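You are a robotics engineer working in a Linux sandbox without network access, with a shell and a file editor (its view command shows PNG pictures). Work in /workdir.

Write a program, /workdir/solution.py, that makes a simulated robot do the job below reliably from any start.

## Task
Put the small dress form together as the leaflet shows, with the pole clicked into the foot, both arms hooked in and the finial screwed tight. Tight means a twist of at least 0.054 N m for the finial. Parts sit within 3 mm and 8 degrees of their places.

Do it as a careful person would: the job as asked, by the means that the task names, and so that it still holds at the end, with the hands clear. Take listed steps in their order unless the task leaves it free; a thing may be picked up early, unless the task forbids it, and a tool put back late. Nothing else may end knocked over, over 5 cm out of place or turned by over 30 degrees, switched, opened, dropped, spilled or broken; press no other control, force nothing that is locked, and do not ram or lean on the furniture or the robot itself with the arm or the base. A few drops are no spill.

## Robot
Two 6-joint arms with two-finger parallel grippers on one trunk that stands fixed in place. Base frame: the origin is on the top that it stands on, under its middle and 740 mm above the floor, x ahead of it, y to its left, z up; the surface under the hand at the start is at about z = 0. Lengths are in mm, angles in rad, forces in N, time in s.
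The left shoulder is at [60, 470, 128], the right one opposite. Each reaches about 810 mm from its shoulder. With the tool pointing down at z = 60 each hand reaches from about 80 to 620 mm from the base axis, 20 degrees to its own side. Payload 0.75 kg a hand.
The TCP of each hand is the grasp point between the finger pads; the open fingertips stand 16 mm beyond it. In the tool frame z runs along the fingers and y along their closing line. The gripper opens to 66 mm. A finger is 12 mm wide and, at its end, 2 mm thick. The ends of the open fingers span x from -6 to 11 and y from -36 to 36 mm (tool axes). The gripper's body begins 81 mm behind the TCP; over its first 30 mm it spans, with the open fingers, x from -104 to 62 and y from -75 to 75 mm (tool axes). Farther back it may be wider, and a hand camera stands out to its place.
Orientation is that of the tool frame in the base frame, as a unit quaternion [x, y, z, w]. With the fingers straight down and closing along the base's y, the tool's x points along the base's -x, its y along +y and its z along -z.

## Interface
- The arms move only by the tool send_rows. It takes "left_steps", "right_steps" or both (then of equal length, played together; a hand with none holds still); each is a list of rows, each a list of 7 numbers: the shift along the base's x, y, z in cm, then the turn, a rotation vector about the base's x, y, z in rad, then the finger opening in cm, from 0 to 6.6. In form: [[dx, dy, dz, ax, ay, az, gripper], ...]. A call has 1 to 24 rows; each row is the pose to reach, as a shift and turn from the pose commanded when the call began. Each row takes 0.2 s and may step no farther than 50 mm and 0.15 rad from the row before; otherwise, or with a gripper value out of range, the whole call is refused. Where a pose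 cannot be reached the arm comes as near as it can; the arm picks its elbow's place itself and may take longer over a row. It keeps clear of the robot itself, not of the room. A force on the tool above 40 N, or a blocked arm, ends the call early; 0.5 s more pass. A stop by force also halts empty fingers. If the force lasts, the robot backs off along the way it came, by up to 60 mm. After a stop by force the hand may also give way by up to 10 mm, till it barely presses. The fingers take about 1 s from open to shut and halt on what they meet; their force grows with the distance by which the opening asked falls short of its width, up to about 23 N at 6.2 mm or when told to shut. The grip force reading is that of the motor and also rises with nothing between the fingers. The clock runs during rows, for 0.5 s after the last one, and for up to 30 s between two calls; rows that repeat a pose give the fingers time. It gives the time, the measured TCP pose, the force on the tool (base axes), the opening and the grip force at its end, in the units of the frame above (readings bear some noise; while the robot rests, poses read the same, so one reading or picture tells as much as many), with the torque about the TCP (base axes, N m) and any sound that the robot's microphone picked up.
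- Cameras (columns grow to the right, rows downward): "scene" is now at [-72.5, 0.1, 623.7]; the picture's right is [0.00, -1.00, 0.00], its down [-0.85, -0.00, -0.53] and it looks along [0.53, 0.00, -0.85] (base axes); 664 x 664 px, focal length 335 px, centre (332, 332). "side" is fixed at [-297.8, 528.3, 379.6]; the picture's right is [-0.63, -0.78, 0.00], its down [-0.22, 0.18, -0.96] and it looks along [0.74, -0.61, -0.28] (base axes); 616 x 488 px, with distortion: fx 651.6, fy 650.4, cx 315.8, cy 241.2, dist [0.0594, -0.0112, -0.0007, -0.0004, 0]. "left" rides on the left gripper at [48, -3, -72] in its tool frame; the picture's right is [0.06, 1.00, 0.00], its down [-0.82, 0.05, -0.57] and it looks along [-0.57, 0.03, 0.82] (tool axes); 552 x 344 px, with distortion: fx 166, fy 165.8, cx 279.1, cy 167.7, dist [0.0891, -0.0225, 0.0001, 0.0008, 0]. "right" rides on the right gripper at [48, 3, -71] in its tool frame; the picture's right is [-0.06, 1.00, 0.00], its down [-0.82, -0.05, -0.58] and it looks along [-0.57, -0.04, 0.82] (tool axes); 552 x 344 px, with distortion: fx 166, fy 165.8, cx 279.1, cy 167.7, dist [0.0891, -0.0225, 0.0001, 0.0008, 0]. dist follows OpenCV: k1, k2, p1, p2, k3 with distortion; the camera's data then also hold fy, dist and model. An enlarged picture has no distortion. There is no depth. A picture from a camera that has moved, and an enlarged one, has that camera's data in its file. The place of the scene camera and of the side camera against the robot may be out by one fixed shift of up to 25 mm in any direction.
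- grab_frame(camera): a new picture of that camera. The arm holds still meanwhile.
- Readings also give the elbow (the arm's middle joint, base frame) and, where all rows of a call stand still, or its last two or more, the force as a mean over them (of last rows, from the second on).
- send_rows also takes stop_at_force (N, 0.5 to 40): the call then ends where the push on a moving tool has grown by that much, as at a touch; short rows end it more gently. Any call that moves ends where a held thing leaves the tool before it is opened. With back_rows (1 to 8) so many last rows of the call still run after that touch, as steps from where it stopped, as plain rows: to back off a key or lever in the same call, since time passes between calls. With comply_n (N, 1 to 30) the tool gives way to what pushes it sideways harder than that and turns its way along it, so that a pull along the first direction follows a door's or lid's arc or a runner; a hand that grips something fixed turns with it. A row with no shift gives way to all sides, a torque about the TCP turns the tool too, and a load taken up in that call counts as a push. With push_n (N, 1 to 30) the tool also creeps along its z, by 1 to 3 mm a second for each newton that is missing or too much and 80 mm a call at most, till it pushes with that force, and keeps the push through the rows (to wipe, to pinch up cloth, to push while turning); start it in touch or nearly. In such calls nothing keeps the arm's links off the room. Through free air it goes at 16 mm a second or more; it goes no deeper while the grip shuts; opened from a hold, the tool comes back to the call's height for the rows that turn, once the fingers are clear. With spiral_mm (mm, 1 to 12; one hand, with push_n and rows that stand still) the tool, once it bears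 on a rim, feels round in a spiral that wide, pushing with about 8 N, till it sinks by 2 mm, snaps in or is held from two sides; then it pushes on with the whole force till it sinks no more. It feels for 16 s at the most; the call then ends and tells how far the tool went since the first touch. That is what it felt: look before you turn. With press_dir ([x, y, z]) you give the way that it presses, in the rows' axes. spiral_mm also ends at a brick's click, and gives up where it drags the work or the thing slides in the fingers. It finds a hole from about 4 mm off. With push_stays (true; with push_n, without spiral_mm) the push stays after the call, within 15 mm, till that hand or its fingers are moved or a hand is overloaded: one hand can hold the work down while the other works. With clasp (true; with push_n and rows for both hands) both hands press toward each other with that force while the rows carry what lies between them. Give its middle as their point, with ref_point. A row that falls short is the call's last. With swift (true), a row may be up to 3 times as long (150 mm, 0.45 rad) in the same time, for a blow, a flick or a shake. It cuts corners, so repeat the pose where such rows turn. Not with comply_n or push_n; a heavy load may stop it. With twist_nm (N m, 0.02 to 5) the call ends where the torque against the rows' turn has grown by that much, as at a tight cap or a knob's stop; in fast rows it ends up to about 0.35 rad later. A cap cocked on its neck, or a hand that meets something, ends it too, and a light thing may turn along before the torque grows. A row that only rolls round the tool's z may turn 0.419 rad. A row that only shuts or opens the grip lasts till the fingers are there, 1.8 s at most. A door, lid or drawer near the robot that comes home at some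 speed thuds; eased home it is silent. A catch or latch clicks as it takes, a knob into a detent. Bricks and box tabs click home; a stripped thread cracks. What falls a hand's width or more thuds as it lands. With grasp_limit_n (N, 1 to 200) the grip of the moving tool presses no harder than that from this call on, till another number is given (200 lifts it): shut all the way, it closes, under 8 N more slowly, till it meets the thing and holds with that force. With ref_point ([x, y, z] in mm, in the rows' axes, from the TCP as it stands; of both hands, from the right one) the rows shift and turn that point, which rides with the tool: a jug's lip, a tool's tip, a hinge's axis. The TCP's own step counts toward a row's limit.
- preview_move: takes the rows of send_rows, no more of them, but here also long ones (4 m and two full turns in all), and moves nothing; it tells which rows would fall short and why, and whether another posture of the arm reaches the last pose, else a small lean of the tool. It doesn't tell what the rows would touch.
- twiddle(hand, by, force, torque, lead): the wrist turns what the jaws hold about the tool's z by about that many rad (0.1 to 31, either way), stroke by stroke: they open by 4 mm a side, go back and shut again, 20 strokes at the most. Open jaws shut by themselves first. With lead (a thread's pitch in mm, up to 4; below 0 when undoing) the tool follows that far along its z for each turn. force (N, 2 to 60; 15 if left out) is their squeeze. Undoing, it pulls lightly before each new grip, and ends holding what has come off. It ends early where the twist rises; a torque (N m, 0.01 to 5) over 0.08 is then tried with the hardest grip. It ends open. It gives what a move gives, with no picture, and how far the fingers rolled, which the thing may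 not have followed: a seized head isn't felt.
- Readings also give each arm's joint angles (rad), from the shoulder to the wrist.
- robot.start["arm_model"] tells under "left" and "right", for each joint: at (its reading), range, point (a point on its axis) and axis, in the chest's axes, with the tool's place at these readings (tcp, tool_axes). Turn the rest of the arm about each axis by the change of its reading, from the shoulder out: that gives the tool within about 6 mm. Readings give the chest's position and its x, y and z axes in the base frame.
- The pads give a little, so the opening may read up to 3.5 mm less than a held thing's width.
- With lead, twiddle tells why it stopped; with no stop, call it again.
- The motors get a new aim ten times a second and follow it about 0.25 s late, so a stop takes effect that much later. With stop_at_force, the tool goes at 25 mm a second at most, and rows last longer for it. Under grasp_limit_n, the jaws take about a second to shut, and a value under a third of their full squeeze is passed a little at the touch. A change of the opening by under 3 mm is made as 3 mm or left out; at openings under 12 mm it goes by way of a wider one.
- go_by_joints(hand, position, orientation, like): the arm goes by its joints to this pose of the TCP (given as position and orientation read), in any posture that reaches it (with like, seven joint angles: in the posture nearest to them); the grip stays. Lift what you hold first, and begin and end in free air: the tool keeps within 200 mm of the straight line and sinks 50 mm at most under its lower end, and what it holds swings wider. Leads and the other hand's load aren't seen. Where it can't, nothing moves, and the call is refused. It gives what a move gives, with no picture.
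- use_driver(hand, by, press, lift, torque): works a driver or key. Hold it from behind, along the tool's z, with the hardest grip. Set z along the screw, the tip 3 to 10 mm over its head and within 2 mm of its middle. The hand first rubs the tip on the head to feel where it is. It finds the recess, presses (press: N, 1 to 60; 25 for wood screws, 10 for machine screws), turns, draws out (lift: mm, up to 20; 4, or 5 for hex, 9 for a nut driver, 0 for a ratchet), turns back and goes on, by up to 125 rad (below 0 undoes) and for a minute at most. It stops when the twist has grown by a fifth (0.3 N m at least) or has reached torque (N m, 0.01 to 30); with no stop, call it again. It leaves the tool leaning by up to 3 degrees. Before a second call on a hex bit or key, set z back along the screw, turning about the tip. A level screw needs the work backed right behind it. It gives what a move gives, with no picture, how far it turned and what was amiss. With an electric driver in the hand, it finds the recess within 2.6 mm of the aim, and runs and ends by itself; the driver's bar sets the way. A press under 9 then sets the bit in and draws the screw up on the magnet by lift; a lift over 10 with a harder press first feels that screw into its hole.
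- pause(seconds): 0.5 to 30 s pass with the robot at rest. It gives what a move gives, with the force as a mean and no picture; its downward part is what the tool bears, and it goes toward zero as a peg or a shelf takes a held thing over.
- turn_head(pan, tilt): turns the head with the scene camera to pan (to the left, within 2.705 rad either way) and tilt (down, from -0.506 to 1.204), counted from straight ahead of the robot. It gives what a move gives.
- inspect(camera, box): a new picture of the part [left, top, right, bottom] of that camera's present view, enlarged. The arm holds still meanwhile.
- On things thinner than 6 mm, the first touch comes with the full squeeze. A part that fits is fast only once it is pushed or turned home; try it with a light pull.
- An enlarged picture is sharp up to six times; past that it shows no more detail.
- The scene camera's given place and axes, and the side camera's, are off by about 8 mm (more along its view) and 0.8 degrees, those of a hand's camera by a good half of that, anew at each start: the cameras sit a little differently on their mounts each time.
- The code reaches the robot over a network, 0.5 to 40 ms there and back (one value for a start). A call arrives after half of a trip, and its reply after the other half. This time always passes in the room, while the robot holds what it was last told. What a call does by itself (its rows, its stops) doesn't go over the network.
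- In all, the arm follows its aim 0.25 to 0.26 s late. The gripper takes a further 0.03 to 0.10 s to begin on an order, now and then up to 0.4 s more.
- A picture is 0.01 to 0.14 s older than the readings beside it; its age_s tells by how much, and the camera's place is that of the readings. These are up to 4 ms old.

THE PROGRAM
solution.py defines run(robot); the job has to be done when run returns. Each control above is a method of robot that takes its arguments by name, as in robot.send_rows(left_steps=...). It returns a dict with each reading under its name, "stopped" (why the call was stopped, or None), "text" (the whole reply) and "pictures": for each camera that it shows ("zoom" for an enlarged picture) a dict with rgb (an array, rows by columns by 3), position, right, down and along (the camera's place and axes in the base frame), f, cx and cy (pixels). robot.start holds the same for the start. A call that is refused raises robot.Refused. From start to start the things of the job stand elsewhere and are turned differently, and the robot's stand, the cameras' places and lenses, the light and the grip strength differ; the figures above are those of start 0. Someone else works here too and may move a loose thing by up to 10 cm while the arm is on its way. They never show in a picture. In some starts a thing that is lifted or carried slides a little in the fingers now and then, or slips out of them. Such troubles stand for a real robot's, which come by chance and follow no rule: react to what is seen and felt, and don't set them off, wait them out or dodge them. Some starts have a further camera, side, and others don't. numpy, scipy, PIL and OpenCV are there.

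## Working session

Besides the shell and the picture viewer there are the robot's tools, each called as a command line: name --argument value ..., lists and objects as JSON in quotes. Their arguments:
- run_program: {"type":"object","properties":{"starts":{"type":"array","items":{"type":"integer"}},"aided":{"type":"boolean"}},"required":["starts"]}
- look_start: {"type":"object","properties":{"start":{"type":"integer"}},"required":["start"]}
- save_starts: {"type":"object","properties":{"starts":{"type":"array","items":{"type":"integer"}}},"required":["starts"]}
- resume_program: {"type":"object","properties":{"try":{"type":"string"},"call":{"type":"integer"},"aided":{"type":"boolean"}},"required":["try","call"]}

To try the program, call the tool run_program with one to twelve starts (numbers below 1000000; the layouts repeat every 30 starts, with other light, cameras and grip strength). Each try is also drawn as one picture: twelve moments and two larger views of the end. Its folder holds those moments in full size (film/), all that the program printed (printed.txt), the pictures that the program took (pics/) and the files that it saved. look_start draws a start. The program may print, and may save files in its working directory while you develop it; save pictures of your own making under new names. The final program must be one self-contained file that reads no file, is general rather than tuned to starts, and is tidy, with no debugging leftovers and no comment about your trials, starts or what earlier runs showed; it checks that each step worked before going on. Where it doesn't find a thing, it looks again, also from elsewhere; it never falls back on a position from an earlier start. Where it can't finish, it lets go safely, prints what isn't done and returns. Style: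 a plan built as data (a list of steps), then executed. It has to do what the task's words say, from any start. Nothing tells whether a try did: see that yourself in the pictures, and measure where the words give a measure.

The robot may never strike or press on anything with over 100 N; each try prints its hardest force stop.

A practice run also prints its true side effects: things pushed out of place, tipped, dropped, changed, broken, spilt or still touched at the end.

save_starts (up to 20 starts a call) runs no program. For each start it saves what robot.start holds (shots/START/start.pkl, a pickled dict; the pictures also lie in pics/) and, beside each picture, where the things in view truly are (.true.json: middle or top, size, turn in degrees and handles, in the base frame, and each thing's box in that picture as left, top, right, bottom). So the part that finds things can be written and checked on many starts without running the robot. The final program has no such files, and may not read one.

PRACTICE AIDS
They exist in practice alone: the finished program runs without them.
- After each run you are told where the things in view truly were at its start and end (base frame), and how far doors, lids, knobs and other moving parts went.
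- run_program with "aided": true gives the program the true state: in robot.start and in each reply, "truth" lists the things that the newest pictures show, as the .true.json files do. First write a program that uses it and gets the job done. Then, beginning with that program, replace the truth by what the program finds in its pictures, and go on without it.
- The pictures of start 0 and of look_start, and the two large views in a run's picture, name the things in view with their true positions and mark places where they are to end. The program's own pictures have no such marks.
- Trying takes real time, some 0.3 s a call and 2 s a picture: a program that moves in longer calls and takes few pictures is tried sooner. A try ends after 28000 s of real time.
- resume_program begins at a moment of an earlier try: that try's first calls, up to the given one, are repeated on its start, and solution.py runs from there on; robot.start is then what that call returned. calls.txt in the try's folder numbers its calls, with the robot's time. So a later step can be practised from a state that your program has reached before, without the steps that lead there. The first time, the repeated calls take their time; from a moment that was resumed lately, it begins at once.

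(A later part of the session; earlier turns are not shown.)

```bash
cd /workdir; cat src/a_base* src/b_view* src/d_shape* src/e_parts*
```

```text
"""Puts the small dress form together: pole, stem, four body blocks, two arms, neck, plate, finial.

The arms are soft and read their own place badly, so everything is measured by sight. The grid on the
project board is the common frame ("world") of all cameras; known shapes are fitted to picture edges.
Lengths are in mm, angles in rad. A pose is a 4 x 4 matrix.
"""
import copy
from itertools import product

import cv2
import numpy as np
from scipy.ndimage import gaussian_filter1d
from scipy.spatial import ConvexHull
from scipy.spatial.transform import Rotation

DEG = np.pi / 180
EX, EY, EZ = np.eye(3)
BOARD_TOP = 9.0


class Trouble(Exception):
    """A step that did not work."""


# ---------------------------------------------------------------- geometry

def rot(vector):
    return cv2.Rodrigues(np.asarray(vector, float))[0]


def rotvec(matrix):
    return Rotation.from_matrix(matrix[:3, :3]).as_rotvec()


def pose(position=(0, 0, 0), rotation=None):
    out = np.eye(4)
    out[:3, 3] = position
    if rotation is not None:
        out[:3, :3] = rotation
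    return out


def inv(p):
    return pose(-p[:3, :3].T @ p[:3, 3], p[:3, :3].T)


def apply(p, points):
    return np.asarray(points, float) @ p[:3, :3].T + p[:3, 3]


def nudge(p, step):
    """The pose shifted by step[:3] and turned about its own origin by step[3:], in outer axes."""
    return pose(p[:3, 3] + step[:3], rot(step[3:]) @ p[:3, :3])


def gap(a, b):
    """The step that nudges pose b to pose a."""
    return np.r_[a[:3, 3] - b[:3, 3], rotvec(a[:3, :3] @ b[:3, :3].T)]


def shifted(p, shift):
    return pose(p[:3, 3] + shift, p[:3, :3])


def upright(position, yaw):
    return pose(position, rot(EZ * yaw))


def aimed(position, azimuth, lean, roll=0.0):
    """Tool pose whose fingers lean from straight down toward an azimuth; at roll 0 its camera is beneath."""
    return pose(position, rot(EZ * azimuth) @ rot(EY * (np.pi - lean)) @ rot(EZ * roll))


def backed(tool, distance):
    return shifted(tool, -distance * tool[:3, 2])


def yaw_of(p):
    return np.arctan2(p[1, 0] - p[0, 1], p[0, 0] + p[1, 1])


def lean_of(p):
    return np.arccos(np.clip(p[2, 2], -1, 1))


def wrap(angle, period=2 * np.pi):
    return (angle + period / 2) % period - period / 2


def norm(v):
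    return np.linalg.norm(v, axis=-1)


def unit(v):
    return v / np.maximum(norm(v), 1e-12)[..., None]


def spread(shift, turn):
    """Standard deviations of a pose: mm and degrees, each one number or three."""
    return np.r_[np.ones(3) * shift, np.ones(3) * turn * DEG]
# ---------------------------------------------------------------- pictures

class View:
    """A picture without distortion and the pose of its camera (right, down, along) in the world."""

    def __init__(self, picture, camera):
        self.rgb = np.asarray(picture["rgb"], np.float32)
        self.f = float(picture["f"])
        self.centre = np.array([picture["cx"], picture["cy"]], float) - 0.5
        if "dist" in picture:
            lens = [np.array([[self.f, 0, self.centre[0]], [0, fy, self.centre[1]], [0, 0, 1]])
                    for fy in (picture["fy"], self.f)]
            self.rgb = cv2.undistort(self.rgb, lens[0], np.array(picture["dist"], float), None, lens[1])
        self.size = np.array(self.rgb.shape[1::-1])
        self.camera = camera
        self.log = np.log(cv2.GaussianBlur(self.rgb, (0, 0), 0.6) + 12)

    def project(self, points):
        local = apply(inv(self.camera), points)
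        return self.f * local[..., :2] / np.maximum(local[..., 2:], 1e-3) + self.centre

    def rays(self, pixels):
        xy = (np.asarray(pixels, float) - self.centre) / self.f
        return np.concatenate([xy, np.ones_like(xy[..., :1])], -1) @ self.camera[:3, :3].T

    def on_level(self, pixels, z):
        rays, eye = self.rays(pixels), self.camera[:3, 3]
        return eye + rays * ((z - eye[2]) / np.minimum(rays[..., 2:], -1e-6))

    def inside(self, pixels, margin=2):
        return np.all((pixels >= margin) & (pixels < self.size - 1 - margin), axis=-1)

    def sees(self, points, margin=2):
        return self.inside(self.project(points), margin) & (self.depth(points) > 10)

    def depth(self, points):
        return (points - self.camera[:3, 3]) @ self.camera[:3, 2]

    def frame(self, points, tangents):
        """Pixels of points on an edge, and the unit tangents and normals of the edge in the picture."""
        pixels = self.project(points)
        along = unit(self.project(points + 0.05 * tangents) - pixels)
        return pixels, along, np.stack([along[:, 1], -along[:, 0]], -1)

    def slopes(self, points, normals):
        """How far pixels move along their normals for each mm that their points move in the world."""
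        local = apply(inv(self.camera), points)
        z = local[:, 2:]
        rows = np.c_[normals, -np.sum(normals * local[:, :2], 1, keepdims=True) / z] * self.f / z
        return rows @ self.camera[:3, :3].T


def sample(image, pixels):
    if not len(pixels):
        return np.zeros(pixels.shape[:-1] + image.shape[2:], np.float32)
    flat = np.clip(pixels, -1e4, 1e4).reshape(len(pixels), -1, 2).astype(np.float32)
    out = cv2.remap(image, flat[..., 0], flat[..., 1], cv2.INTER_LINEAR, borderMode=cv2.BORDER_REPLICATE)
    return out.reshape(pixels.shape[:-1] + image.shape[2:])


def strips(image, pixels, along, normals, offsets, half_length):
    """Profiles of an image across an edge, each a mean over a short piece of it."""
    lengths = np.linspace(-1, 1, 7)[None, :] * np.reshape(half_length, (-1, 1))
    grid = (pixels[:, None, None] + offsets[None, :, None, None] * normals[:, None, None]
            + lengths[:, None, :, None] * along[:, None, None])
    return sample(image, grid).mean(2)


def peaks(profiles, offsets, preference):
    """Offset and height of the best local maximum in each profile."""
    middle = profiles[:, 1:-1]
    is_peak = (middle >= profiles[:, :-2]) & (middle > profiles[:, 2:])
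    at = np.argmax(np.where(is_peak, middle * preference[..., 1:-1], -1e9), 1) + 1
    row = np.arange(len(at))
    a, b, c = profiles[row, at - 1], profiles[row, at], profiles[row, at + 1]
    fine = np.clip(0.5 * (a - c) / np.minimum(a - 2 * b + c, -1e-9), -1, 1)
    return offsets[at] + fine * (offsets[1] - offsets[0]), np.where(is_peak[row, at - 1], b, 0)


def solve_step(rows, misses, sigma, offset, information):
    """One robust least-squares step with a prior; gives the step and the information gained."""
    step = np.zeros(rows.shape[1])
    for scale in (6, 3, 1.5, 1.5):
        weights = 1 / (1 + ((misses - rows @ step) / (scale * sigma)) ** 2) ** 2 / sigma ** 2
        gained = rows.T @ (rows * weights[:, None])
        step = np.linalg.solve(gained + information, rows.T @ (weights * misses) - information @ offset)
    return step, gained
# ---------------------------------------------------------------- shapes and their edges

REACHES = (4, 2.5, 1.5, 0.8, 0.5)


class Hull:
    """A convex body as half-spaces."""

    def __init__(self, corners):
        self.corners = np.asarray(corners, float)
        planes = ConvexHull(self.corners).equations
        self.planes = planes[np.unique(np.round(planes, 3), axis=0, return_index=True)[1]]
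        self.low, self.high = self.corners.min(0), self.corners.max(0)

    def at(self, p):
        moved = copy.copy(self)
        normals = self.planes[:, :3] @ p[:3, :3].T
        moved.planes = np.c_[normals, self.planes[:, 3] - normals @ p[:3, 3]]
        moved.corners = apply(p, self.corners)
        moved.low, moved.high = moved.corners.min(0), moved.corners.max(0)
        return moved

    def skin(self, spacing):
        """Points on the surface: the corners, and others about so far apart."""
        first, second = np.triu_indices(len(self.corners), 1)
        share = np.linspace(0, 1, int(2 * norm(self.high - self.low) / spacing) + 2)[:, None, None]
        points = (self.corners[first] * share + self.corners[second] * (1 - share)).reshape(-1, 3)
        depth = np.sort(points @ self.planes[:, :3].T + self.planes[:, 3], 1)[:, -3:]
        points = points[np.argsort(-np.sum(depth > -0.05, 1), kind="stable")[:np.sum(depth[:, 2] > -0.05)]]
        return np.unique(np.vstack([self.corners, points[np.unique(points // spacing, axis=0, return_index=True)[1]]]),
                         axis=0)

    def distance(self, points):
        """Never more than the true distance; below zero inside."""
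        return (points @ self.planes[:, :3].T + self.planes[:, 3]).max(-1)

    def in_way(self, eye, points):
        """Whether the body may stand between the eye and any of the points."""
        middle, reach = (self.low + self.high) / 2 - eye, norm(self.high - self.low) / 2 + 1
        rays = unit(points - eye)
        return norm(middle - np.maximum(rays @ middle, 0)[:, None] * rays).min() < reach

    def hides(self, eye, points, grow):
        start = self.planes[:, :3] @ eye + self.planes[:, 3] - grow
        rate = (points - eye) @ self.planes[:, :3].T
        cross = -start / np.where(np.abs(rate) < 1e-9, 1e-9, rate)
        enter = np.where(rate < 0, cross, 0).max(1)
        leave = np.where(rate >= 0, cross, 1).min(1)
        return np.maximum(enter, 0) < np.minimum(leave, 1)


def box(x, y, z):
    return Hull([(a, b, c) for a in x for b in y for c in z])


def ring(z, a, b, count, flats=(0, 0)):
    """Corners of an ellipse (of a rectangle, if four) that straight sides of these half lengths draw apart."""
    angles = (np.arange(count) + 0.5) * 2 * np.pi / count
    ways = np.c_[np.cos(angles), np.sin(angles)] * (np.sqrt(2) if count == 4 else 1)
    return np.c_[ways * (a, b) + np.sign(ways) * flats, np.full(count, z)]


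def cylinder(centre, radius, low, high):
    return Hull(np.vstack([ring(z, radius * 1.04, radius * 1.04, 12) for z in (low, high)]) + [*centre[:2], 0])


def cuts(length):
    return max(1, int(round(length / 2.5)))


class Shape:
    """A rigid thing as convex hulls and as the edge pieces that a picture can show of it.

    Each piece has a point, a tangent, the normals of the two faces that meet there, the way to its
    darker side (or zeros), whether it shows also inside the outline, and a weight.
    """

    def __init__(self):
        self.pieces, self.hulls = np.zeros((0, 17)), []

    def edge(self, place, start, end, normals, dark=(0, 0, 0), sharp=True, weight=1.0):
        count, turn = cuts(norm(end - start)), place[:3, :3]
        rest = np.r_[turn @ unit(end - start), turn @ normals[0], turn @ normals[1], turn @ dark, sharp, weight]
        points = apply(place, start + (np.arange(count)[:, None] + 0.5) / count * (end - start))
        self.pieces = np.vstack([self.pieces, np.c_[points, np.tile(rest, (count, 1))]])

    def loft(self, rings, count=48, place=np.eye(4), rims=(0.5, 1.0), flats=(0, 0)):
        """A body through rings (z, half length, half width); rims weighs its two edges (None: rounded)."""
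        corners = np.array([ring(*r, count, flats) for r in rings])
        after = np.roll(corners, -1, 1)
        faces = unit(np.cross(after[1:] - corners[:-1], corners[1:] - after[:-1]))
        faces = np.concatenate([np.tile(-EZ, (1, count, 1)), faces, np.tile(EZ, (1, count, 1))])
        for k in range(len(rings)):
            rim = {0: rims[0], len(rings) - 1: rims[1]}.get(k)
            for i in range(count):
                if rim != 0:
                    self.edge(place, corners[k, i], after[k, i], (faces[k, i], faces[k + 1, i]),
                              sharp=rim is not None, weight=rim or 1.0)
                if k:
                    self.edge(place, corners[k - 1, i], corners[k, i], (faces[k, i - 1], faces[k, i]), sharp=False)
        self.hulls.append(Hull(apply(place, np.vstack([ring(*r, min(count, 16), flats) for r in rings]))))
        return self

    def band(self, rings, low, high, count=48, place=np.eye(4)):
        """A dark band round a loft."""
        z, a, b = np.array(rings, float).T
        for level, dark in ((low, EZ), (high, -EZ)):
            here, above = (ring(h, np.interp(h, z, a), np.interp(h, z, b), count) for h in (level, level + 0.1))
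            for i in range(count):
                normal = unit(np.cross(here[i] - here[i - 1], above[i] - here[i]))
                self.edge(place, here[i - 1], here[i], (normal, normal), dark)
        return self

    def seams(self, rings):
        """Dark lines up the two broad sides of a loft."""
        (low, _, wide), (high, _, narrow) = rings[0], rings[-1]
        for y in (1, -1):
            normal = unit(np.array([0, y * (high - low), wide - narrow]))
            for x in (0.5, -0.5):
                ends = np.array([(x, y * (wide + 0.2), low), (x, y * (narrow + 0.2), high)])
                self.edge(np.eye(4), *ends, (normal, normal), -2 * x * EX, weight=2.0)
        return self

    def hole(self, x, z, width, facing=1):
        corners = ring(z, width / 2, width / 2, 4)
        for i in range(4):
            inward = -unit((corners[i - 1] + corners[i]) * (1, 1, 0))
            self.edge(pose((x, 0, 0)), corners[i - 1], corners[i], (facing * EZ,) * 2, inward, weight=2.0)
        return self

    def add(self, other, place):
        ways = (other.pieces[:, 3:15].reshape(-1, 3) @ place[:3, :3].T).reshape(-1, 12)
        self.pieces = np.vstack([self.pieces, np.c_[apply(place, other.pieces[:, :3]), ways, other.pieces[:, 15:]]])
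        self.hulls += [hull.at(place) for hull in other.hulls]

    def showing(self, eye):
        """Which pieces show from an eye given in the shape's own frame."""
        points = self.pieces[:, :3]
        first, second = (np.sum(self.pieces[:, k:k + 3] * (eye - points), 1) / norm(eye - points) for k in (6, 9))
        outline = (first > 0) != (second > 0)
        shows = np.where(self.pieces[:, 15] > 0, np.maximum(first, second) > 0.12, outline)
        if len(self.hulls) > 1:
            for hull in self.hulls:
                shows[shows] = ~hull.hides(eye, points[shows], -0.4)
        return shows


def seen_pieces(shape, place, view, blockers):
    """Indices, world points, tangents and dark sides of the pieces that a view can show."""
    eye = view.camera[:3, 3]
    index = np.nonzero(shape.showing(apply(inv(place), eye)))[0]
    points = apply(place, shape.pieces[index, :3])
    keep = view.sees(points, 4)
    for hull in blockers:
        if keep.any() and hull.distance(eye) > 6 and hull.in_way(eye, points[keep]):
            keep[keep] = ~hull.hides(eye, points[keep], 0.7)
    pieces, turn = shape.pieces[index[keep]], place[:3, :3].T
    return index[keep], points[keep], pieces[:, 3:6] @ turn, pieces[:, 12:15] @ turn


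def find_edges(view, points, tangents, dark, reach):
    """For each piece the picture's normal, the offset of the best edge along it, and its strength."""
    pixels, along, normals = view.frame(points, tangents)
    scale = view.f / view.depth(points)
    step = max(0.5, reach / 14)
    offsets = np.arange(-np.ceil(reach / step) - 3, np.ceil(reach / step) + 4) * step
    profile = strips(view.rgb, pixels, along, normals, offsets, np.clip(0.9 * scale, 1, 5))
    slope = gaussian_filter1d(profile, 1.6, axis=1, order=1, mode="nearest") / step
    level = gaussian_filter1d(profile.mean(2), 5, axis=1, mode="nearest") + 30
    side = np.sign(np.sum(view.slopes(points, normals) * dark, 1))[:, None]
    strength = norm(slope) / np.sqrt(3) * (side * slope.mean(2) <= 0)
    preference = np.exp(-(offsets / reach) ** 2) / level / np.sqrt(strength / level + 0.02)
    miss, height = peaks(strength, offsets, preference)
    return normals, miss, height * step * 2 / level.mean(1)


def outline_shift(view, things, blockers, ticks):
    """The shift of the camera (x and y among ticks) that lays the edges of things on those in the picture."""
    seen = [seen_pieces(thing.shape, thing.place, view, blockers)[1:3] for thing in things]
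    points, tangents = (np.vstack(column) for column in zip(*seen))
    level = cv2.GaussianBlur(view.log.mean(2), (0, 0), 1.2)
    slope = np.stack(np.gradient(level)[::-1], -1)

    def score(shift):
        pixels, _, normals = view.frame(points - shift, tangents)
        return np.minimum(np.abs(np.sum(sample(slope, pixels) * normals, 1)), 0.08).sum()

    return max((np.array([x, y, 0]) for x in ticks for y in ticks), key=score)


class Fit:
    """A fitted pose, the share of the expected edges that were there, their number, and the pose's spread.

    Shifts tells for each view by how much things seem moved in it.
    """

    def __init__(self, place, share, count, sigma, shifts):
        self.place, self.share, self.count, self.sigma, self.shifts = place, share, count, sigma, shifts
        self.evidence = count * (2 - 1 / max(share, 0.1))


def fit_shapes(bodies, views, blockers=(), reaches=REACHES, slack=0.3):
    """Poses that lay the edges of bodies (shape, guess, sigma) on those in the views, within reaches (mm).

    Each camera may stand off its given place by about slack (mm).
    """
    places, shifts, first_shift = [guess for _, guess, _ in bodies], np.zeros((len(views), 3)), 6 * len(bodies)
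    sigma = np.r_[np.concatenate([body[2] for body in bodies]), np.repeat(np.ones(len(views)) * slack, 3)]
    information = np.diag(sigma ** -2.0)
    for reach in reaches:
        rows, tried = [np.zeros((0, len(sigma)))], np.zeros(len(bodies))
        misses, noises, owners, marks = [[]], [[]], [[]], [[]]
        hulls = [[hull.at(place) for hull in body[0].hulls] for body, place in zip(bodies, places)]
        for b, (shape, _, _) in enumerate(bodies):
            hiding = [*blockers, *(hull for k, some in enumerate(hulls) if k != b for hull in some)]
            for k, view in enumerate(views):
                index, points, tangents, dark = seen_pieces(shape, shifted(places[b], shifts[k]), view, hiding)
                if len(index) < 3:
                    continue
                scale = view.f / view.depth(points)
                normals, miss, strength = find_edges(view, points, tangents, dark, max(1.5, reach * scale.mean()))
                good = strength > 0.012
                slopes = view.slopes(points[good], normals[good])
                row = np.zeros((good.sum(), len(sigma)))
                row[:, 6 * b:6 * b + 6] = np.c_[slopes, np.cross(points[good] - places[b][:3, 3], slopes)]
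                row[:, first_shift + 3 * k:first_shift + 3 * k + 3] = slopes
                noise = np.hypot(0.35, 0.12 * scale[good] * max(1, reach)) * np.sqrt(1 + 0.03 / strength[good])
                rows.append(row)
                misses.append(miss[good])
                noises.append(noise / np.sqrt(shape.pieces[index[good], 16]))
                owners.append(np.full(good.sum(), b))
                marks.append(np.minimum(strength[good] / 0.07, 1))
                tried[b] += len(index)
        rows, misses, noises, owners, marks = map(np.concatenate, (rows, misses, noises, owners, marks))
        offset = np.r_[np.concatenate([gap(place, body[1]) for body, place in zip(bodies, places)]), shifts.ravel()]
        step, gained = solve_step(rows, misses, noises, offset, information)
        places = [nudge(place, step[6 * b:6 * b + 6]) for b, place in enumerate(places)]
        shifts = shifts + step[first_shift:].reshape(-1, 3)
    counts = np.bincount(owners.astype(int), marks * (np.abs(misses - rows @ step) < 2 * noises), len(bodies))
    left = np.sqrt(np.diag(np.linalg.inv(gained + information)))
    return [Fit(place, counts[b] / max(tried[b], 1), counts[b], left[6 * b:6 * b + 6], shifts)
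            for b, place in enumerate(places)]
# ---------------------------------------------------------------- the parts of the kit

HOLE = 9.6
POLE_LENGTH, STUD_LENGTH, SOCKET_TOP, SOCKET_FLOOR = 228.0, 11.0, 45.0, 15.4
ARM_HOLE, PEG_LENGTH, LIMB_OFFSET = 31.0, 16.0, 24.5
HOLDER = pose((105, 135, BOARD_TOP))
TINTS = {"cream": (0.5, -0.09, 0.05), "wood": (-0.4, 0.22, 0.22), "brass": (-0.25, 0.12, 0.61),
         "black": (-0.42, -0.11, -0.1), "board": (0, 0, 0)}
FLIPPED, ON_SIDE = pose(rotation=rot(EX * np.pi)), pose(rotation=rot(EX * np.pi / 2))
PADS = ((3.5, 4), (3.5, 9), (6, 13), (0.5, 13))
STUD_HOLD = [((POLE_LENGTH + 2) * EZ, way, 6.0, 0) for way in (EX, EY)], PADS[1:2]


def grips_at(contacts, pads):
    """Tool poses, widths and costs of the grips from all round that close on contacts (point, line, width, cost)."""
    grips = []
    for point, closing, width, cost in contacts:
        across = unit(np.cross(closing, EZ if abs(closing[2]) < 0.9 else EX))
        for angle, side in product(np.arange(0, 360, 5) * DEG, (closing, -closing)):
            along = rot(closing * angle) @ np.cross(closing, across)
            frame = pose(point, np.c_[np.cross(side, along), side, along])
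            grips += [(frame @ pose((-x, 0, -z)), width, cost + 0.4 * rank) for rank, (x, z) in enumerate(pads)]
    return map(np.array, zip(*grips))


class Part:
    """A part of the kit: its shape, its colour, the turns that leave it alike, and where it is now."""

    def __init__(self, name, shape, tint, fold, contacts, rests=(np.eye(4), FLIPPED, ON_SIDE), usual=1, pads=PADS):
        self.name, self.shape, self.tint, self.fold = name, shape, tint, fold
        self.contacts, self.pads, self.rests, self.usual = contacts, pads, rests, usual
        self.skin = np.vstack([hull.skin(6) for hull in shape.hulls])
        self.middle = (self.skin.min(0) + self.skin.max(0)) / 2
        self.lift, self.slides = (90.0, np.arange(-96, 37, 6)) if name == "pole" else (45.0, np.arange(-12, 7, 6))
        self.place, self.fitted, self.tried = None, False, []

    def hulls(self, place=None):
        return [hull.at(self.place if place is None else place) for hull in self.shape.hulls]

    def centre(self):
        return apply(self.place, self.middle)

    def doubt(self, shift, turn):
        """How far a fit may move the part. Upright, pole and finial show too little of their turn to go by."""
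        blind = self.name in ("pole", "finial") and (self.place is None or lean_of(self.place) < 0.5)
        return spread(shift, turn * np.array([1, 1, 0.02 if blind else 1]))

    def turns(self):
        return [upright((0, 0, 0), 2 * np.pi * k / self.fold) for k in range(self.fold)]


def round_rings(*profile):
    return [(z, radius, radius) for z, radius in profile]


def bearing(degrees):
    return rot(EZ * degrees * DEG) @ EX


def block(name, tint, rings, heights, band=None, holes=(), pads=PADS):
    """A part with a square hole that slides down the pole; its long axis is x."""
    shape = Shape().loft(rings).hole(0, rings[-1][0], HOLE).hole(0, 0, HOLE, -1)
    for x in holes:
        shape.hole(x, rings[-1][0], 6.6)
    if band:
        shape.band(rings, *band)
    z, a, b = np.array(rings, float).T
    if 0 < a.max() - b.max() < 3:
        shape.seams(rings)
    ways = (90,) if a.max() > 30 else (90, 0) if a.max() > b.max() else range(0, 180, 30)
    contacts = [(EZ * h, bearing(way), 2 * (a if way == 0 else b).max(), 0.3 * rank)
                for rank, h in enumerate(heights) for way in ways]
    part = Part(name, shape, tint, 2 if a.max() > b.max() else 4, contacts, pads=pads)
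    part.height = z[-1]
    return part


def foot():
    disc = round_rings((0, 65.2), (9, 66), (10.8, 65.1), (12, 40))
    shape = Shape().loft(disc, 96, rims=(0.5, 0)).loft([(12, 14, 14), (SOCKET_TOP, 14, 14)], 4, rims=(0, 1))
    return Part("foot", shape.hole(0, SOCKET_TOP, HOLE), "black", 4, [], rests=(np.eye(4),))


def pole():
    top = POLE_LENGTH - STUD_LENGTH
    shape = Shape().loft([(0, 4.5, 4.5), (top - 1.6, 4.5, 4.5), (top, 3.2, 3.2)], 4)
    shape.loft([(top, 2.8, 2.8), (POLE_LENGTH - 1.6, 2.8, 2.8), (POLE_LENGTH, 1.9, 1.9)], 12, rims=(0, 0.5))
    contacts = [(EZ * h, way, 9.0, (h - 65) / 30) for h in (65, 100, 130, 165, 195) for way in (EX, EY)]
    return Part("pole", shape, None, 4, contacts, rests=(ON_SIDE,), pads=PADS[:3])


def padded_arm():
    """Its origin is where the peg leaves the bracket; the limb hangs down at -x."""
    limb = round_rings((-103, 4), (-98.6, 6.9), (-29, 9.3), (2.6, 9.55), (7.5, 5.3))
    bracket = round_rings((0, 0.3), (1, 2.5), (3.5, 3.5), (4.1, 3.5), (6.6, 2.5), (7.6, 0.3))
    beside = pose(-EX * LIMB_OFFSET)
    shape = Shape().loft(limb, 24, beside, rims=(0.5, None)).band(limb, -90, -86, 24, beside)
    shape.loft(bracket, 16, pose(-10.4 * EX), rims=(None, None), flats=(15.9, 6.1))
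    shape.loft(round_rings((-PEG_LENGTH, 1.8), (1 - PEG_LENGTH, 3), (0, 3)), 4, rims=(None, 0))
    contacts = [(np.array([-LIMB_OFFSET, 0, z]), bearing(way), width, cost + 0.3 * (way % 90 > 0))
                for z, width, cost in ((-8, 19, 0), (-35, 18, 0), (-60, 16, 0.3), (-82, 15, 0.6))
                for way in (0, 20, 90, 160)]
    contacts.append((np.array([-12.0, 0, 3.5]), EX, 43.0, 0.5))
    return Part("padded arm", shape, "cream", 1, contacts, rests=(ON_SIDE, inv(ON_SIDE)), usual=2,
                pads=(*PADS[:2], (3.5, 12)))


def finial():
    rings = round_rings((0, 11), (5, 13.4), (15, 13.5), (22.1, 9), (25, 3.4))
    contacts = [(EZ * 12, bearing(way), 27.0, 0) for way in range(0, 180, 30)]
    return Part("finial", Shape().loft(rings, 32, rims=(0.5, None)), "wood", 12, contacts, pads=PADS[1:])


def kit():
    return {
        "foot": foot(), "pole": pole(), "first arm": padded_arm(), "second arm": padded_arm(), "finial": finial(),
        "stem": block("wooden stem", "wood", [(0, 13, 13), (12, 16, 16), (30, 12, 12)], (13, 16)),
        "hip": block("hip block", "cream", [(0, 41, 28), (20, 42, 29), (38, 39, 27)], (20, 24), (18.7, 21)),
        "waist": block("waist block", "cream", [(0, 39, 27), (13.5, 35.5, 24.7), (27, 31, 22)], (15, 18),
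                       (22.6, 24.9)),
        "chest": block("chest block", "cream", [(0, 31, 22), (23.7, 38.6, 28.3), (34, 40, 28)], (24, 27),
                       (25.8, 28.1)),
        "shoulder": block("shoulder block", "cream", [(0, 40, 28), (16, 44, 23), (27, 43, 16)], (15, 18),
                          holes=(ARM_HOLE, -ARM_HOLE)),
        "neck": block("neck block", "cream", [(0, 16.5, 15.5), (22, 12, 12)], (12, 15)),
        "plate": block("neck plate", "brass", [(0, 13.5, 13.5), (9, 13.5, 13.5)], (6.5, 7.5), pads=PADS[2:]),
    }
```

```bash
cd /workdir; cat src/c_grid* src/f_arm* src/g_space*
```

```text
# ---------------------------------------------------------------- the board's grid

GRID_STEP = 50.0
BOARD_X, BOARD_Y = (-170.0, 350.0), (-350.0, 350.0)


def line_image(view):
    """Thin bright lines on the dull board; zero near strong edges and on other colours."""
    grey = view.log.mean(2)
    ridge = grey - cv2.GaussianBlur(grey, (0, 0), 2.2)
    calm = cv2.medianBlur(view.log, 5)
    level = calm.mean(2)
    kernel = np.ones((7, 7), np.uint8)
    contrast = cv2.dilate(level, kernel) - cv2.erode(level, kernel)
    warmth = calm[..., 0] - calm[..., 2]
    board = (contrast < 0.16) & (level > 3.9) & (level < 5.3) & (warmth > -0.1) & (warmth < 0.45)
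    board = cv2.erode(board.astype(np.uint8), np.ones((3, 3), np.uint8))
    return np.clip(ridge, -0.05, 0.08) * board, board


def over_board(points, margin=0.0):
    return ((points[..., 0] > BOARD_X[0] - margin) & (points[..., 0] < BOARD_X[1] + margin)
            & (np.abs(points[..., 1]) < BOARD_Y[1] + margin))


def board_shift(view, ticks):
    """The shift of the camera (x and y among ticks) that lays the board's rim on its edge in the picture."""
    along_x, along_y = (np.arange(low + 10, high, 10) for low, high in (BOARD_X, BOARD_Y))
    rim = [(x, y, side, 0) for x, side in zip(BOARD_X, (-1, 1)) for y in along_y]
    rim = np.array(rim + [(x, y, 0, side) for y, side in zip(BOARD_Y, (-1, 1)) for x in along_x])
    level = view.log.mean(2)

    def contrast(shift):
        outer, inner = (np.c_[rim[:, :2] - shift[:2] + way * rim[:, 2:], np.full(len(rim), 5)] for way in (14, -14))
        step = sample(level, view.project(outer)) - sample(level, view.project(inner))
        return np.sum(np.clip(step, -0.2, 0.5) * (view.sees(outer) & view.sees(inner)))

    return max((np.array([x, y, 0]) for x in ticks for y in ticks), key=contrast)


def sharpest_turn(rays, weights, family, reach, bin_width):
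    """The turn (about the family's axis and z) that gathers the pixels of one family of lines best."""
    def score(about_axis, about_z):
        turned = rays @ rot(np.eye(3)[family] * about_axis + EZ * about_z).T.astype(np.float32)
        angle = np.arctan2(turned[:, family], -turned[:, 2])
        counts = np.bincount(((angle + 3.2) / bin_width).astype(int), weights)
        broad = gaussian_filter1d(counts, 5)
        return np.sum((gaussian_filter1d(counts, 0.7) - broad) ** 2 / (broad + 3 * weights.mean()))

    best = np.zeros(2)
    for width, step in ((reach, 0.6 * DEG), (0.6 * DEG, 0.15 * DEG)):
        ticks = np.arange(-np.ceil(width / step), np.ceil(width / step) + 1) * step
        best = max((best + (a, b) for a in ticks for b in ticks), key=lambda t: score(*t))
    return best


def seek_grid(view, lines, reach):
    """Rough camera pose from the directions, spacing and phase of the grid, up to whole squares."""
    rows, columns = np.nonzero(lines > 0.012)
    pixels = np.c_[columns, rows]
    near = over_board(view.on_level(pixels, BOARD_TOP), 60)
    if near.sum() < 300:
        return None
    pixels, weights = pixels[near], lines[rows, columns][near]
    keep = np.argsort(-weights)[:6000]
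    pixels, weights = pixels[keep], weights[keep]
    rays = view.rays(pixels).astype(np.float32)
    (rx, rz0), (ry, rz1) = (sharpest_turn(rays, weights, k, reach, 1.0 / view.f) for k in (0, 1))
    x_axis, y_axis = rot([0, ry, rz1]).T @ EX, rot([rx, 0, rz0]).T @ EY
    u, _, vt = np.linalg.svd(np.array([x_axis, y_axis, np.cross(x_axis, y_axis)]))
    turn = u @ vt
    rays = rays @ turn.T
    slope = rays[:, :2] / np.maximum(-rays[:, 2:], 1e-3)
    eye = view.camera[:3, 3]
    found = []
    for height in (eye[2] - BOARD_TOP) + np.arange(-22, 22.1, 0.5):
        total, shift = 0.0, []
        for k in (0, 1):
            phase = (eye[k] + height * slope[:, k]) % GRID_STEP
            counts = np.bincount((phase * 2).astype(int) % 100, weights, 100)
            counts = gaussian_filter1d(counts, 1.5, mode="wrap")
            total += counts.max()
            shift.append(-wrap((np.argmax(counts) + 0.5) / 2, GRID_STEP))
        found.append((total, eye[0] + shift[0], eye[1] + shift[1], height + BOARD_TOP))
    return pose(max(found)[1:], turn @ view.camera[:3, :3])


def grid_pieces():
    points, tangents = [], []
    for x in np.arange(-150, 301, GRID_STEP):
        for y in np.arange(-325, 326, 10.0):
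            points.append((x, y, BOARD_TOP))
            tangents.append(EY)
    for y in np.arange(-300, 301, GRID_STEP):
        for x in np.arange(-145, 326, 10.0):
            points.append((x, y, BOARD_TOP))
            tangents.append(EX)
    return np.array(points), np.array(tangents)


GRID_POINTS, GRID_TANGENTS = grid_pieces()


def track_grid(views, camera, sigma, reaches=(4, 3, 2, 1.5)):
    """Camera pose that lays the grid on its lines in views taken from one place.

    Gives the pose, its information matrix, and the number and share of line pieces that were found.
    """
    images = [line_image(v) for v in views]
    prior, information = camera, np.diag(1 / sigma ** 2)
    gained, count, share = np.zeros((6, 6)), 0, 0.0
    for reach in reaches:
        rows, misses, tried = [], [], 0
        offsets = np.arange(-reach - 0.5, reach + 0.6, 0.5)
        for view, (lines, board) in zip(views, images):
            view.camera = camera
            pixels, along, normals = view.frame(GRID_POINTS, GRID_TANGENTS)
            seen = view.inside(pixels, 6) & (view.depth(GRID_POINTS) > 20)
            seen[seen] = board[tuple(np.round(pixels[seen]).astype(int).T[::-1])] > 0
            if not seen.any():
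                continue
            points, pixels, along, normals = GRID_POINTS[seen], pixels[seen], along[seen], normals[seen]
            half = norm(view.project(points + 4 * GRID_TANGENTS[seen]) - pixels)
            miss, height = peaks(strips(lines, pixels, along, normals, offsets, half), offsets,
                                 np.ones_like(offsets))
            good = height > 0.012
            tried += len(good)
            slopes = view.slopes(points[good], normals[good])
            rows.append(-np.c_[slopes, np.cross(points[good] - camera[:3, 3], slopes)])
            misses.append(miss[good])
        if sum(map(len, misses)) < 12:
            return prior, np.zeros((6, 6)), 0, 0.0
        rows, misses = np.concatenate(rows), np.concatenate(misses)
        step, gained = solve_step(rows, misses, 0.4, gap(camera, prior), information)
        camera = nudge(camera, step)
        count = int(np.sum(np.abs(misses - rows @ step) < 0.6))
        share = count / tried
    for view in views:
        view.camera = camera
    return camera, gained, count, share
# ---------------------------------------------------------------- arm kinematics

JOINTS = [0, 1, 3, 4, 5, 6]
OPEN = 66.0
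DRAG = np.array([3, 14, 7.5, 4.5, 4.5, 3.5]) * 1e-3
DROOP = np.array([[0, 0, 0], [2.4, 4.2, 1.9], [2.0, 2.1, 0], [8.5, 0, 0], [3.0, 0, 0], [0, 0, 0]]) * 1e-3
ERROR_SPREAD = np.r_[np.array([2, 1.5, 1.5, 5, 4, 5]) * DEG, spread([40, 40, 2], [0.1, 0.1, 2]), spread(4, 0.5)]


def about(axis, angles):
    """Rotation matrices about y (1) or z (2) for an array of angles."""
    out = np.zeros(np.shape(angles) + (3, 3))
    i, j = (axis + 1) % 3, (axis + 2) % 3
    out[..., axis, axis] = 1
    out[..., i, i] = out[..., j, j] = np.cos(angles)
    out[..., j, i], out[..., i, j] = np.sin(angles), -np.sin(angles)
    return out


def read_camera(picture):
    u, _, vt = np.linalg.svd(np.array([picture["right"], picture["down"], picture["along"]], float).T)
    return pose(picture["position"], u @ vt)


class Arm:
    """One arm: its chain as the motors read it, and the errors that lie between that and the world.

    The errors are six joint offsets, the place of the base in the world and the seat of the hand camera.
    """

    def __init__(self, side, start):
        self.side, self.sign = side, 1 if side == "left" else -1
        model = start["arm_model"][side]
        self.signs = np.array([-self.sign, 1, 1, -self.sign, 1, -self.sign])
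        points, at = np.array(model["point"])[JOINTS], np.array(model["at"])[JOINTS]
        self.limits = np.sort(np.array(model["range"])[JOINTS] * self.signs[:, None], axis=1)
        self.shoulder = points[1] + start["chest position"]
        upper = points[2] - points[1]
        self.lengths = norm(np.array([upper, points[4] - points[2], model["tcp"] - points[4]]))
        outward = about(2, at[0] * self.signs[0]) @ EX
        self.crank = np.arctan2(upper @ outward, upper[2]) - at[1]
        self.errors, self.first_base, self.sightings = np.zeros(18), np.eye(4), []
        self.joints, self.load, self.held = at * self.signs, None, None
        self.update(start)
        self.seat = inv(self.read) @ read_camera(start["pictures"][side])
        self.aim, self.sag = self.read, np.zeros(6)
        self.grip = min(self.opening, OPEN)

    def update(self, reply):
        turn = Rotation.from_quat(reply[self.side + "_orientation"]).as_matrix()
        self.read = pose(reply[self.side + "_position"], turn)
        counts = np.array(reply[self.side + "_joint angles"])[JOINTS] * self.signs
        weights = np.array([30, 30, 30, 1200, 1200, 1200])
        rows = np.vstack([weights[:, None] * self.jacobian(counts), 1200 * np.eye(6)])
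        misses = np.r_[weights * gap(self.read, self.chain(counts)[0]), np.zeros(6)]
        self.joints = counts + np.linalg.lstsq(rows, misses, rcond=None)[0]
        self.opening = reply[self.side + "_gripper_width"]
        self.twist = reply[self.side + "_torque"][2]
        self.force = np.array(reply[self.side + "_contact_force"])  # DEV
        if self.load:
            self.load.place = self.tool() @ self.held

    def chain(self, u):
        """Tool pose, wrist and elbow in the base frame for joint angles (one set or many)."""
        u = np.asarray(u, float)
        waist = about(2, u[..., 0])
        elbow = self.shoulder + self.lengths[0] * (waist @ about(1, u[..., 1] + self.crank))[..., 2]
        forearm = waist @ about(1, u[..., 1] + u[..., 2])
        wrist = elbow + self.lengths[1] * forearm[..., 2]
        tool = np.zeros(u.shape[:-1] + (4, 4))
        tool[..., :3, :3] = forearm @ about(2, u[..., 3]) @ about(1, u[..., 4]) @ about(2, u[..., 5])
        tool[..., :3, 3], tool[..., 3, 3] = wrist + self.lengths[2] * tool[..., :3, 2], 1
        return tool, wrist, elbow

    def jacobian(self, u):
        tools = self.chain(u + 1e-5 * np.eye(7, 6))[0]
        return np.array([gap(tool, tools[6]) for tool in tools[:6]]).T / 1e-5

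    def unchain(self, tool):
        """Joint angles with the elbow up and the wrist bent forward; a pose out of reach is cut short."""
        upper, fore, hand = self.lengths
        x, y, z = np.moveaxis(tool[..., :3, 3] - hand * tool[..., :3, 2] - self.shoulder, -1, 0)
        bend = np.arccos(np.clip((x * x + y * y + z * z - upper ** 2 - fore ** 2) / (2 * upper * fore), -1, 1))
        lift = np.arctan2(np.hypot(x, y), z) - np.arctan2(fore * np.sin(bend), upper + fore * np.cos(bend))
        waist = np.arctan2(y, x)
        w = np.swapaxes(about(2, waist) @ about(1, lift + bend), -1, -2) @ tool[..., :3, :3]
        return np.stack([waist, lift - self.crank, bend + self.crank, np.arctan2(w[..., 1, 2], w[..., 0, 2]),
                         np.arccos(np.clip(w[..., 2, 2], -1, 1)), np.arctan2(w[..., 2, 1], -w[..., 2, 0])], -1)

    def nearest(self, tool, like):
        u = self.unchain(tool)
        if like[4] < 0:
            u[3:] = u[3] + np.pi, -u[4], u[5] + np.pi
        return like + wrap(u - like)

    def droop(self, u):
        """What has to be added to each joint's aim to make up for the weight of hand, wrist and elbow."""
        tool, wrist, elbow = self.chain(u + 1e-3 * np.eye(7, 6))
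        heights = np.c_[tool[:, 2, 2], wrist[:, 2] / 100, elbow[:, 2] / 100]
        return np.sum(DROOP * (heights[:6] - heights[6]), 1) / 1e-3

    def base(self, errors=None):
        return nudge(self.first_base, (self.errors if errors is None else errors)[6:12])

    def world(self, u):
        """True tool pose, wrist and elbow in the world for joint readings."""
        base = self.base()
        tool, wrist, elbow = self.chain(u + self.errors[:6])
        return base @ tool, apply(base, wrist), apply(base, elbow)

    def tool(self):
        return self.world(self.joints)[0]

    def readings_for(self, tool):
        """The joint readings at which the tool truly has this world pose (one or many)."""
        u = self.unchain(inv(self.base()) @ tool) - self.errors[:6]
        u[..., 3:] = wrap(u[..., 3:])
        return u

    def freedom(self, u):
        """How far (rad) joint readings lie from limits, full stretch, a tight fold and a straight wrist."""
        u = np.asarray(u)
        limits = np.minimum(u - self.limits[:, 0], self.limits[:, 1] - u).min(-1)
        return np.min([limits, u[..., 2] - self.crank - 0.25, 2.5 * (2.82 - u[..., 2]), u[..., 4] - 0.2], 0)

    def mount(self, errors=None):
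        return nudge(self.seat, (self.errors if errors is None else errors)[12:])

    def camera(self, u, errors=None):
        errors = self.errors if errors is None else errors
        return self.base(errors) @ self.chain(u + errors[:6])[0] @ self.mount(errors)

    def learn(self, u, camera, information):
        """Takes in where the hand camera truly was at these joint readings, and fits the errors anew."""
        covariance = np.linalg.inv(information + np.diag(spread(50, 20) ** -2)) + np.diag(spread(0.5, 0.1) ** 2)
        self.sightings.append((u, camera, np.linalg.cholesky(np.linalg.inv(covariance)).T))

        def misses(errors):
            return np.array([whiten @ gap(seen, self.camera(at, errors)) for at, seen, whiten in self.sightings])

        for round_ in range(4):
            now = misses(self.errors)
            weights = 1 / np.sqrt(1 + (norm(now) / 5) ** 2) if round_ else np.ones(len(now))
            rows = [((now - misses(self.errors + 1e-4 * step)) * weights[:, None]).ravel() / 1e-4
                    for step in np.diag(ERROR_SPREAD)]
            rows = np.array(rows).T
            self.certainty = rows.T @ rows + np.eye(18)
            pull = rows.T @ (now * weights[:, None]).ravel() - self.errors / ERROR_SPREAD
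            self.errors = self.errors + ERROR_SPREAD * np.linalg.solve(self.certainty, pull)
        return norm(misses(self.errors))

    def doubt(self, u, part="camera"):
        """Standard deviations of the camera's or the tool's world pose at these joint readings."""
        def place(errors):
            camera = self.camera(u, errors)
            return camera if part == "camera" else camera @ inv(self.mount(errors))

        rows = np.array([gap(place(self.errors + 1e-3 * step), place(self.errors)) / 1e-3
                         for step in np.diag(ERROR_SPREAD)])
        certainty = self.certainty if self.sightings else np.eye(18)
        return np.sqrt(np.diag(rows.T @ np.linalg.solve(certainty, rows)))
# ---------------------------------------------------------------- room for the arms

def finger_hull(side):
    levels = ((17, -2.5, 9, 2.5), (-52, -14, 32, 24), (-80, -12, 28, 24))
    return Hull([(x, side * y, z) for z, back, front, thick in levels for x in (back, front) for y in (0, thick)])


FINGERS = [finger_hull(1), finger_hull(-1)]
PALM = [box((-33, 25), (-76, 76), (-105, -68)), box((25, 62), (-14, 14), (-95, -64)),
        box((-104, -33), (-22, 22), (-135, -93)), box((-35, 35), (-36, 36), (-215, -105))]
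PALM_SKIN = np.vstack([hull.skin(14) for hull in PALM])
FINGER_SKINS = [hull.skin(5) for hull in FINGERS]
FINGER_SKINS = [skin[(skin[:, 2] > -20) | (np.arange(len(skin)) % 4 == 0)] for skin in FINGER_SKINS]
LINK_RADIUS = 42.0


def hand_hulls(tool, opening):
    jaws = [hull.at(tool @ pose(EY * side * opening / 2)) for hull, side in zip(FINGERS, (1, -1))]
    return jaws + [hull.at(tool) for hull in PALM]


def hand_skin(opening):
    return np.vstack([skin + EY * side * opening / 2 for skin, side in zip(FINGER_SKINS, (1, -1))] + [PALM_SKIN])


def link_points(arm, joints):
    """Points along the upper arm and the forearm."""
    _, wrist, elbow = arm.world(joints)
    shoulder = apply(arm.base(), arm.shoulder)
    share = np.linspace(0, 1, 8)[:, None]
    return np.concatenate([elbow[..., None, :] + share[:4] * (shoulder - elbow)[..., None, :],
                           elbow[..., None, :] + share * (wrist - elbow)[..., None, :]], -2)


def arm_hulls(arm, joints, opening):
    tool, wrist, elbow = arm.world(joints)
    ends = ((apply(arm.base(), arm.shoulder), elbow), (elbow, wrist))
    cube = box(*[(-0.8 * LINK_RADIUS, 0.8 * LINK_RADIUS)] * 3).corners
    return hand_hulls(tool, opening) + [Hull(np.vstack([a + cube, b + cube])) for a, b in ends]


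class Space:
    """What one arm, with its fingers so far apart and a load (points in tool axes), has to keep clear of."""

    def __init__(self, arm, hulls, opening, load=None, floor=True):
        self.arm, self.hulls, self.floor, self.loaded = arm, hulls, floor, load is not None
        self.skin = hand_skin(opening) if load is None else np.vstack([hand_skin(opening), load])
        self.padding = np.clip(-0.05 * self.skin[:, 2], 0, 5)

    def room(self, points, radii, enough):
        """Distance to the nearest obstacle for each set of balls, up to enough."""
        least, reach = np.full(len(points), float(enough)), enough + radii.max()
        if self.floor:
            least = np.minimum(least, (points[..., 2] - radii - BOARD_TOP * over_board(points, 3)).min(1))
        low, high = points.min(1) - reach, points.max(1) + reach
        for hull in self.hulls:
            sets = np.nonzero(np.all((low < hull.high) & (high > hull.low), 1))[0]
            if len(sets):
                near = np.all((points[sets] > hull.low - reach) & (points[sets] < hull.high + reach), 2)
                which, ball = np.nonzero(near)
                np.minimum.at(least, sets[which], hull.distance(points[sets][near]) - radii[ball])
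        return least

    def hand_room(self, tools, enough=30):
        tools = np.reshape(tools, (-1, 4, 4))
        return self.room(self.skin @ tools[:, :3, :3].transpose(0, 2, 1) + tools[:, None, :3, 3], self.padding, enough)

    def clearance(self, joints, enough=30):
        joints = np.reshape(joints, (-1, 6))
        if not len(joints):
            return np.zeros(0)
        points = link_points(self.arm, joints)
        links = self.room(points, np.full(points.shape[1], LINK_RADIUS), enough)
        return np.minimum(self.hand_room(self.arm.world(joints)[0], enough), links)

    def arches(self, start, goal):
        """Paths that rise, go across and sink: first with the tool turning about the vertical, then by the joints."""
        first, last = (self.arm.world(joints)[0] for joints in (start, goal))
        top, yaw = max(first[2, 3], last[2, 3]), yaw_of(last @ inv(first))
        for turn in (yaw, yaw - np.sign(yaw) * 2 * np.pi, None):
            for share, over in ((1, 0), (1, 30), (0.5, 0), (0.5, 30), (1, 70), (0, 30), (0.5, 70), (1, 130)):
                up, down = (shifted(p, k * (top + over - p[2, 3]) * EZ) for p, k in ((first, share), (last, 1)))
                count = 1 if turn is None else int(2 + norm(gap(down, up)[:3]) / 15 + abs(turn) / 0.07)
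                rest = gap(nudge(down, np.r_[0, 0, 0, 0, 0, -(turn or 0)]), up)
                across = [nudge(nudge(up, k * rest), np.r_[0, 0, 0, 0, 0, k * (turn or 0)])
                          for k in np.linspace(0, 1, count + 1)[1:]]
                path = self.arm.readings_for(np.array(straight(first, up, 15) + across + straight(down, last, 15)))
                jumps = np.sum(np.abs(np.diff([start, *path], axis=0)).max(1) > 0.6)
                if self.arm.freedom(path).min() > 0.03 and jumps <= (turn is None):
                    yield [start, *path]

    def route(self, start, goal, margin):
        """Corners of a path in joint angles that keeps the margin, or as much of it as its ends have."""
        ends = self.clearance([start, goal], margin)

        def free(*corners):
            path = paced(corners, 0.025)
            away = np.stack([travel(path, start), travel(path, goal)], 1)
            needed = np.minimum(margin, (ends - 1 + 25 * away).min(1))
            return all(np.all(self.clearance(path[k::6], margin) >= needed[k::6]) for k in (3, 0, 5, 2, 4, 1)
                       if k < len(path))

        if not self.loaded and free(start, goal):
            return [start, goal]
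        for path in self.arches(start, goal):
            if free(*path):
                return path
        log("DETOUR", self.arm.side, self.loaded)  # DEV
        trail, corners = self.detour(start, goal, free), [0]
        while corners[-1] < len(trail) - 1:
            at = corners[-1]
            corners.append(next(k for k in range(len(trail) - 1, at, -1) if k == at + 1 or free(trail[at], trail[k])))
        trail = [trail[k] for k in corners]
        for share, k in product((0.5, 0.5, 0.3, 0.2), range(1, len(trail) - 1)):
            nearer = trail[k] + share * ((trail[k - 1] + trail[k + 1]) / 2 - trail[k])
            trail[k] = nearer if free(trail[k - 1], nearer, trail[k + 1]) else trail[k]
        return trail

    def detour(self, start, goal, free):
        """Grows random trees of free steps from both ends till they meet."""
        trees, random = [[(start, None)], [(goal, None)]], np.random.default_rng(1)
        for attempt in range(400):
            grown, other = trees[attempt % 2], trees[1 - attempt % 2]
            target = start + random.uniform(-0.2, 1.2) * (goal - start) + random.normal(0, 0.15 + attempt / 300, 6)
            target[1] -= random.uniform(0, 0.4)
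            node = min(grown, key=lambda n: travel(n[0], target))
            target = node[0] + (target - node[0]) * min(1, random.uniform(0.1, 0.8) / travel(node[0], target))
            if self.arm.freedom(target) > 0.03 and free(node[0], target):
                grown.append((target, node))
                for node in sorted(other, key=lambda n: travel(n[0], target))[:2] + other[:1]:
                    if free(target, node[0]):
                        return (branch(grown[-1])[::-1] + branch(node))[::1 if attempt % 2 == 0 else -1]
        raise Trouble(f"no clear way for the {self.arm.side} arm")


def branch(node):
    return [node[0]] + (branch(node[1]) if node[1] else [])


def travel(a, b):
    """Distance between joint angles, the joints weighed by how far they move the hand."""
    return norm((np.asarray(a) - b) * (1, 1, 0.8, 0.4, 0.45, 0.25))


def paced(corners, step):
    """Joint angles at even steps along a path, both ends among them."""
    corners = np.array(corners)
    marks = np.r_[0, np.cumsum(travel(corners[1:], corners[:-1]) + 1e-9)]
    stops = np.linspace(0, marks[-1], int(np.ceil(marks[-1] / step)) + 2)
    return np.stack([np.interp(stops, marks, column) for column in corners.T], 1)


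def straight(start, end, step=6.0, turn=0.03):
    """Poses on the straight way from one pose to another, without the first."""
    whole = gap(end, start)
    count = int(max(1, np.ceil(norm(whole[:3]) / step), np.ceil(norm(whole[3:]) / turn)))
    return [nudge(start, whole * k / count) for k in range(1, count + 1)]
```

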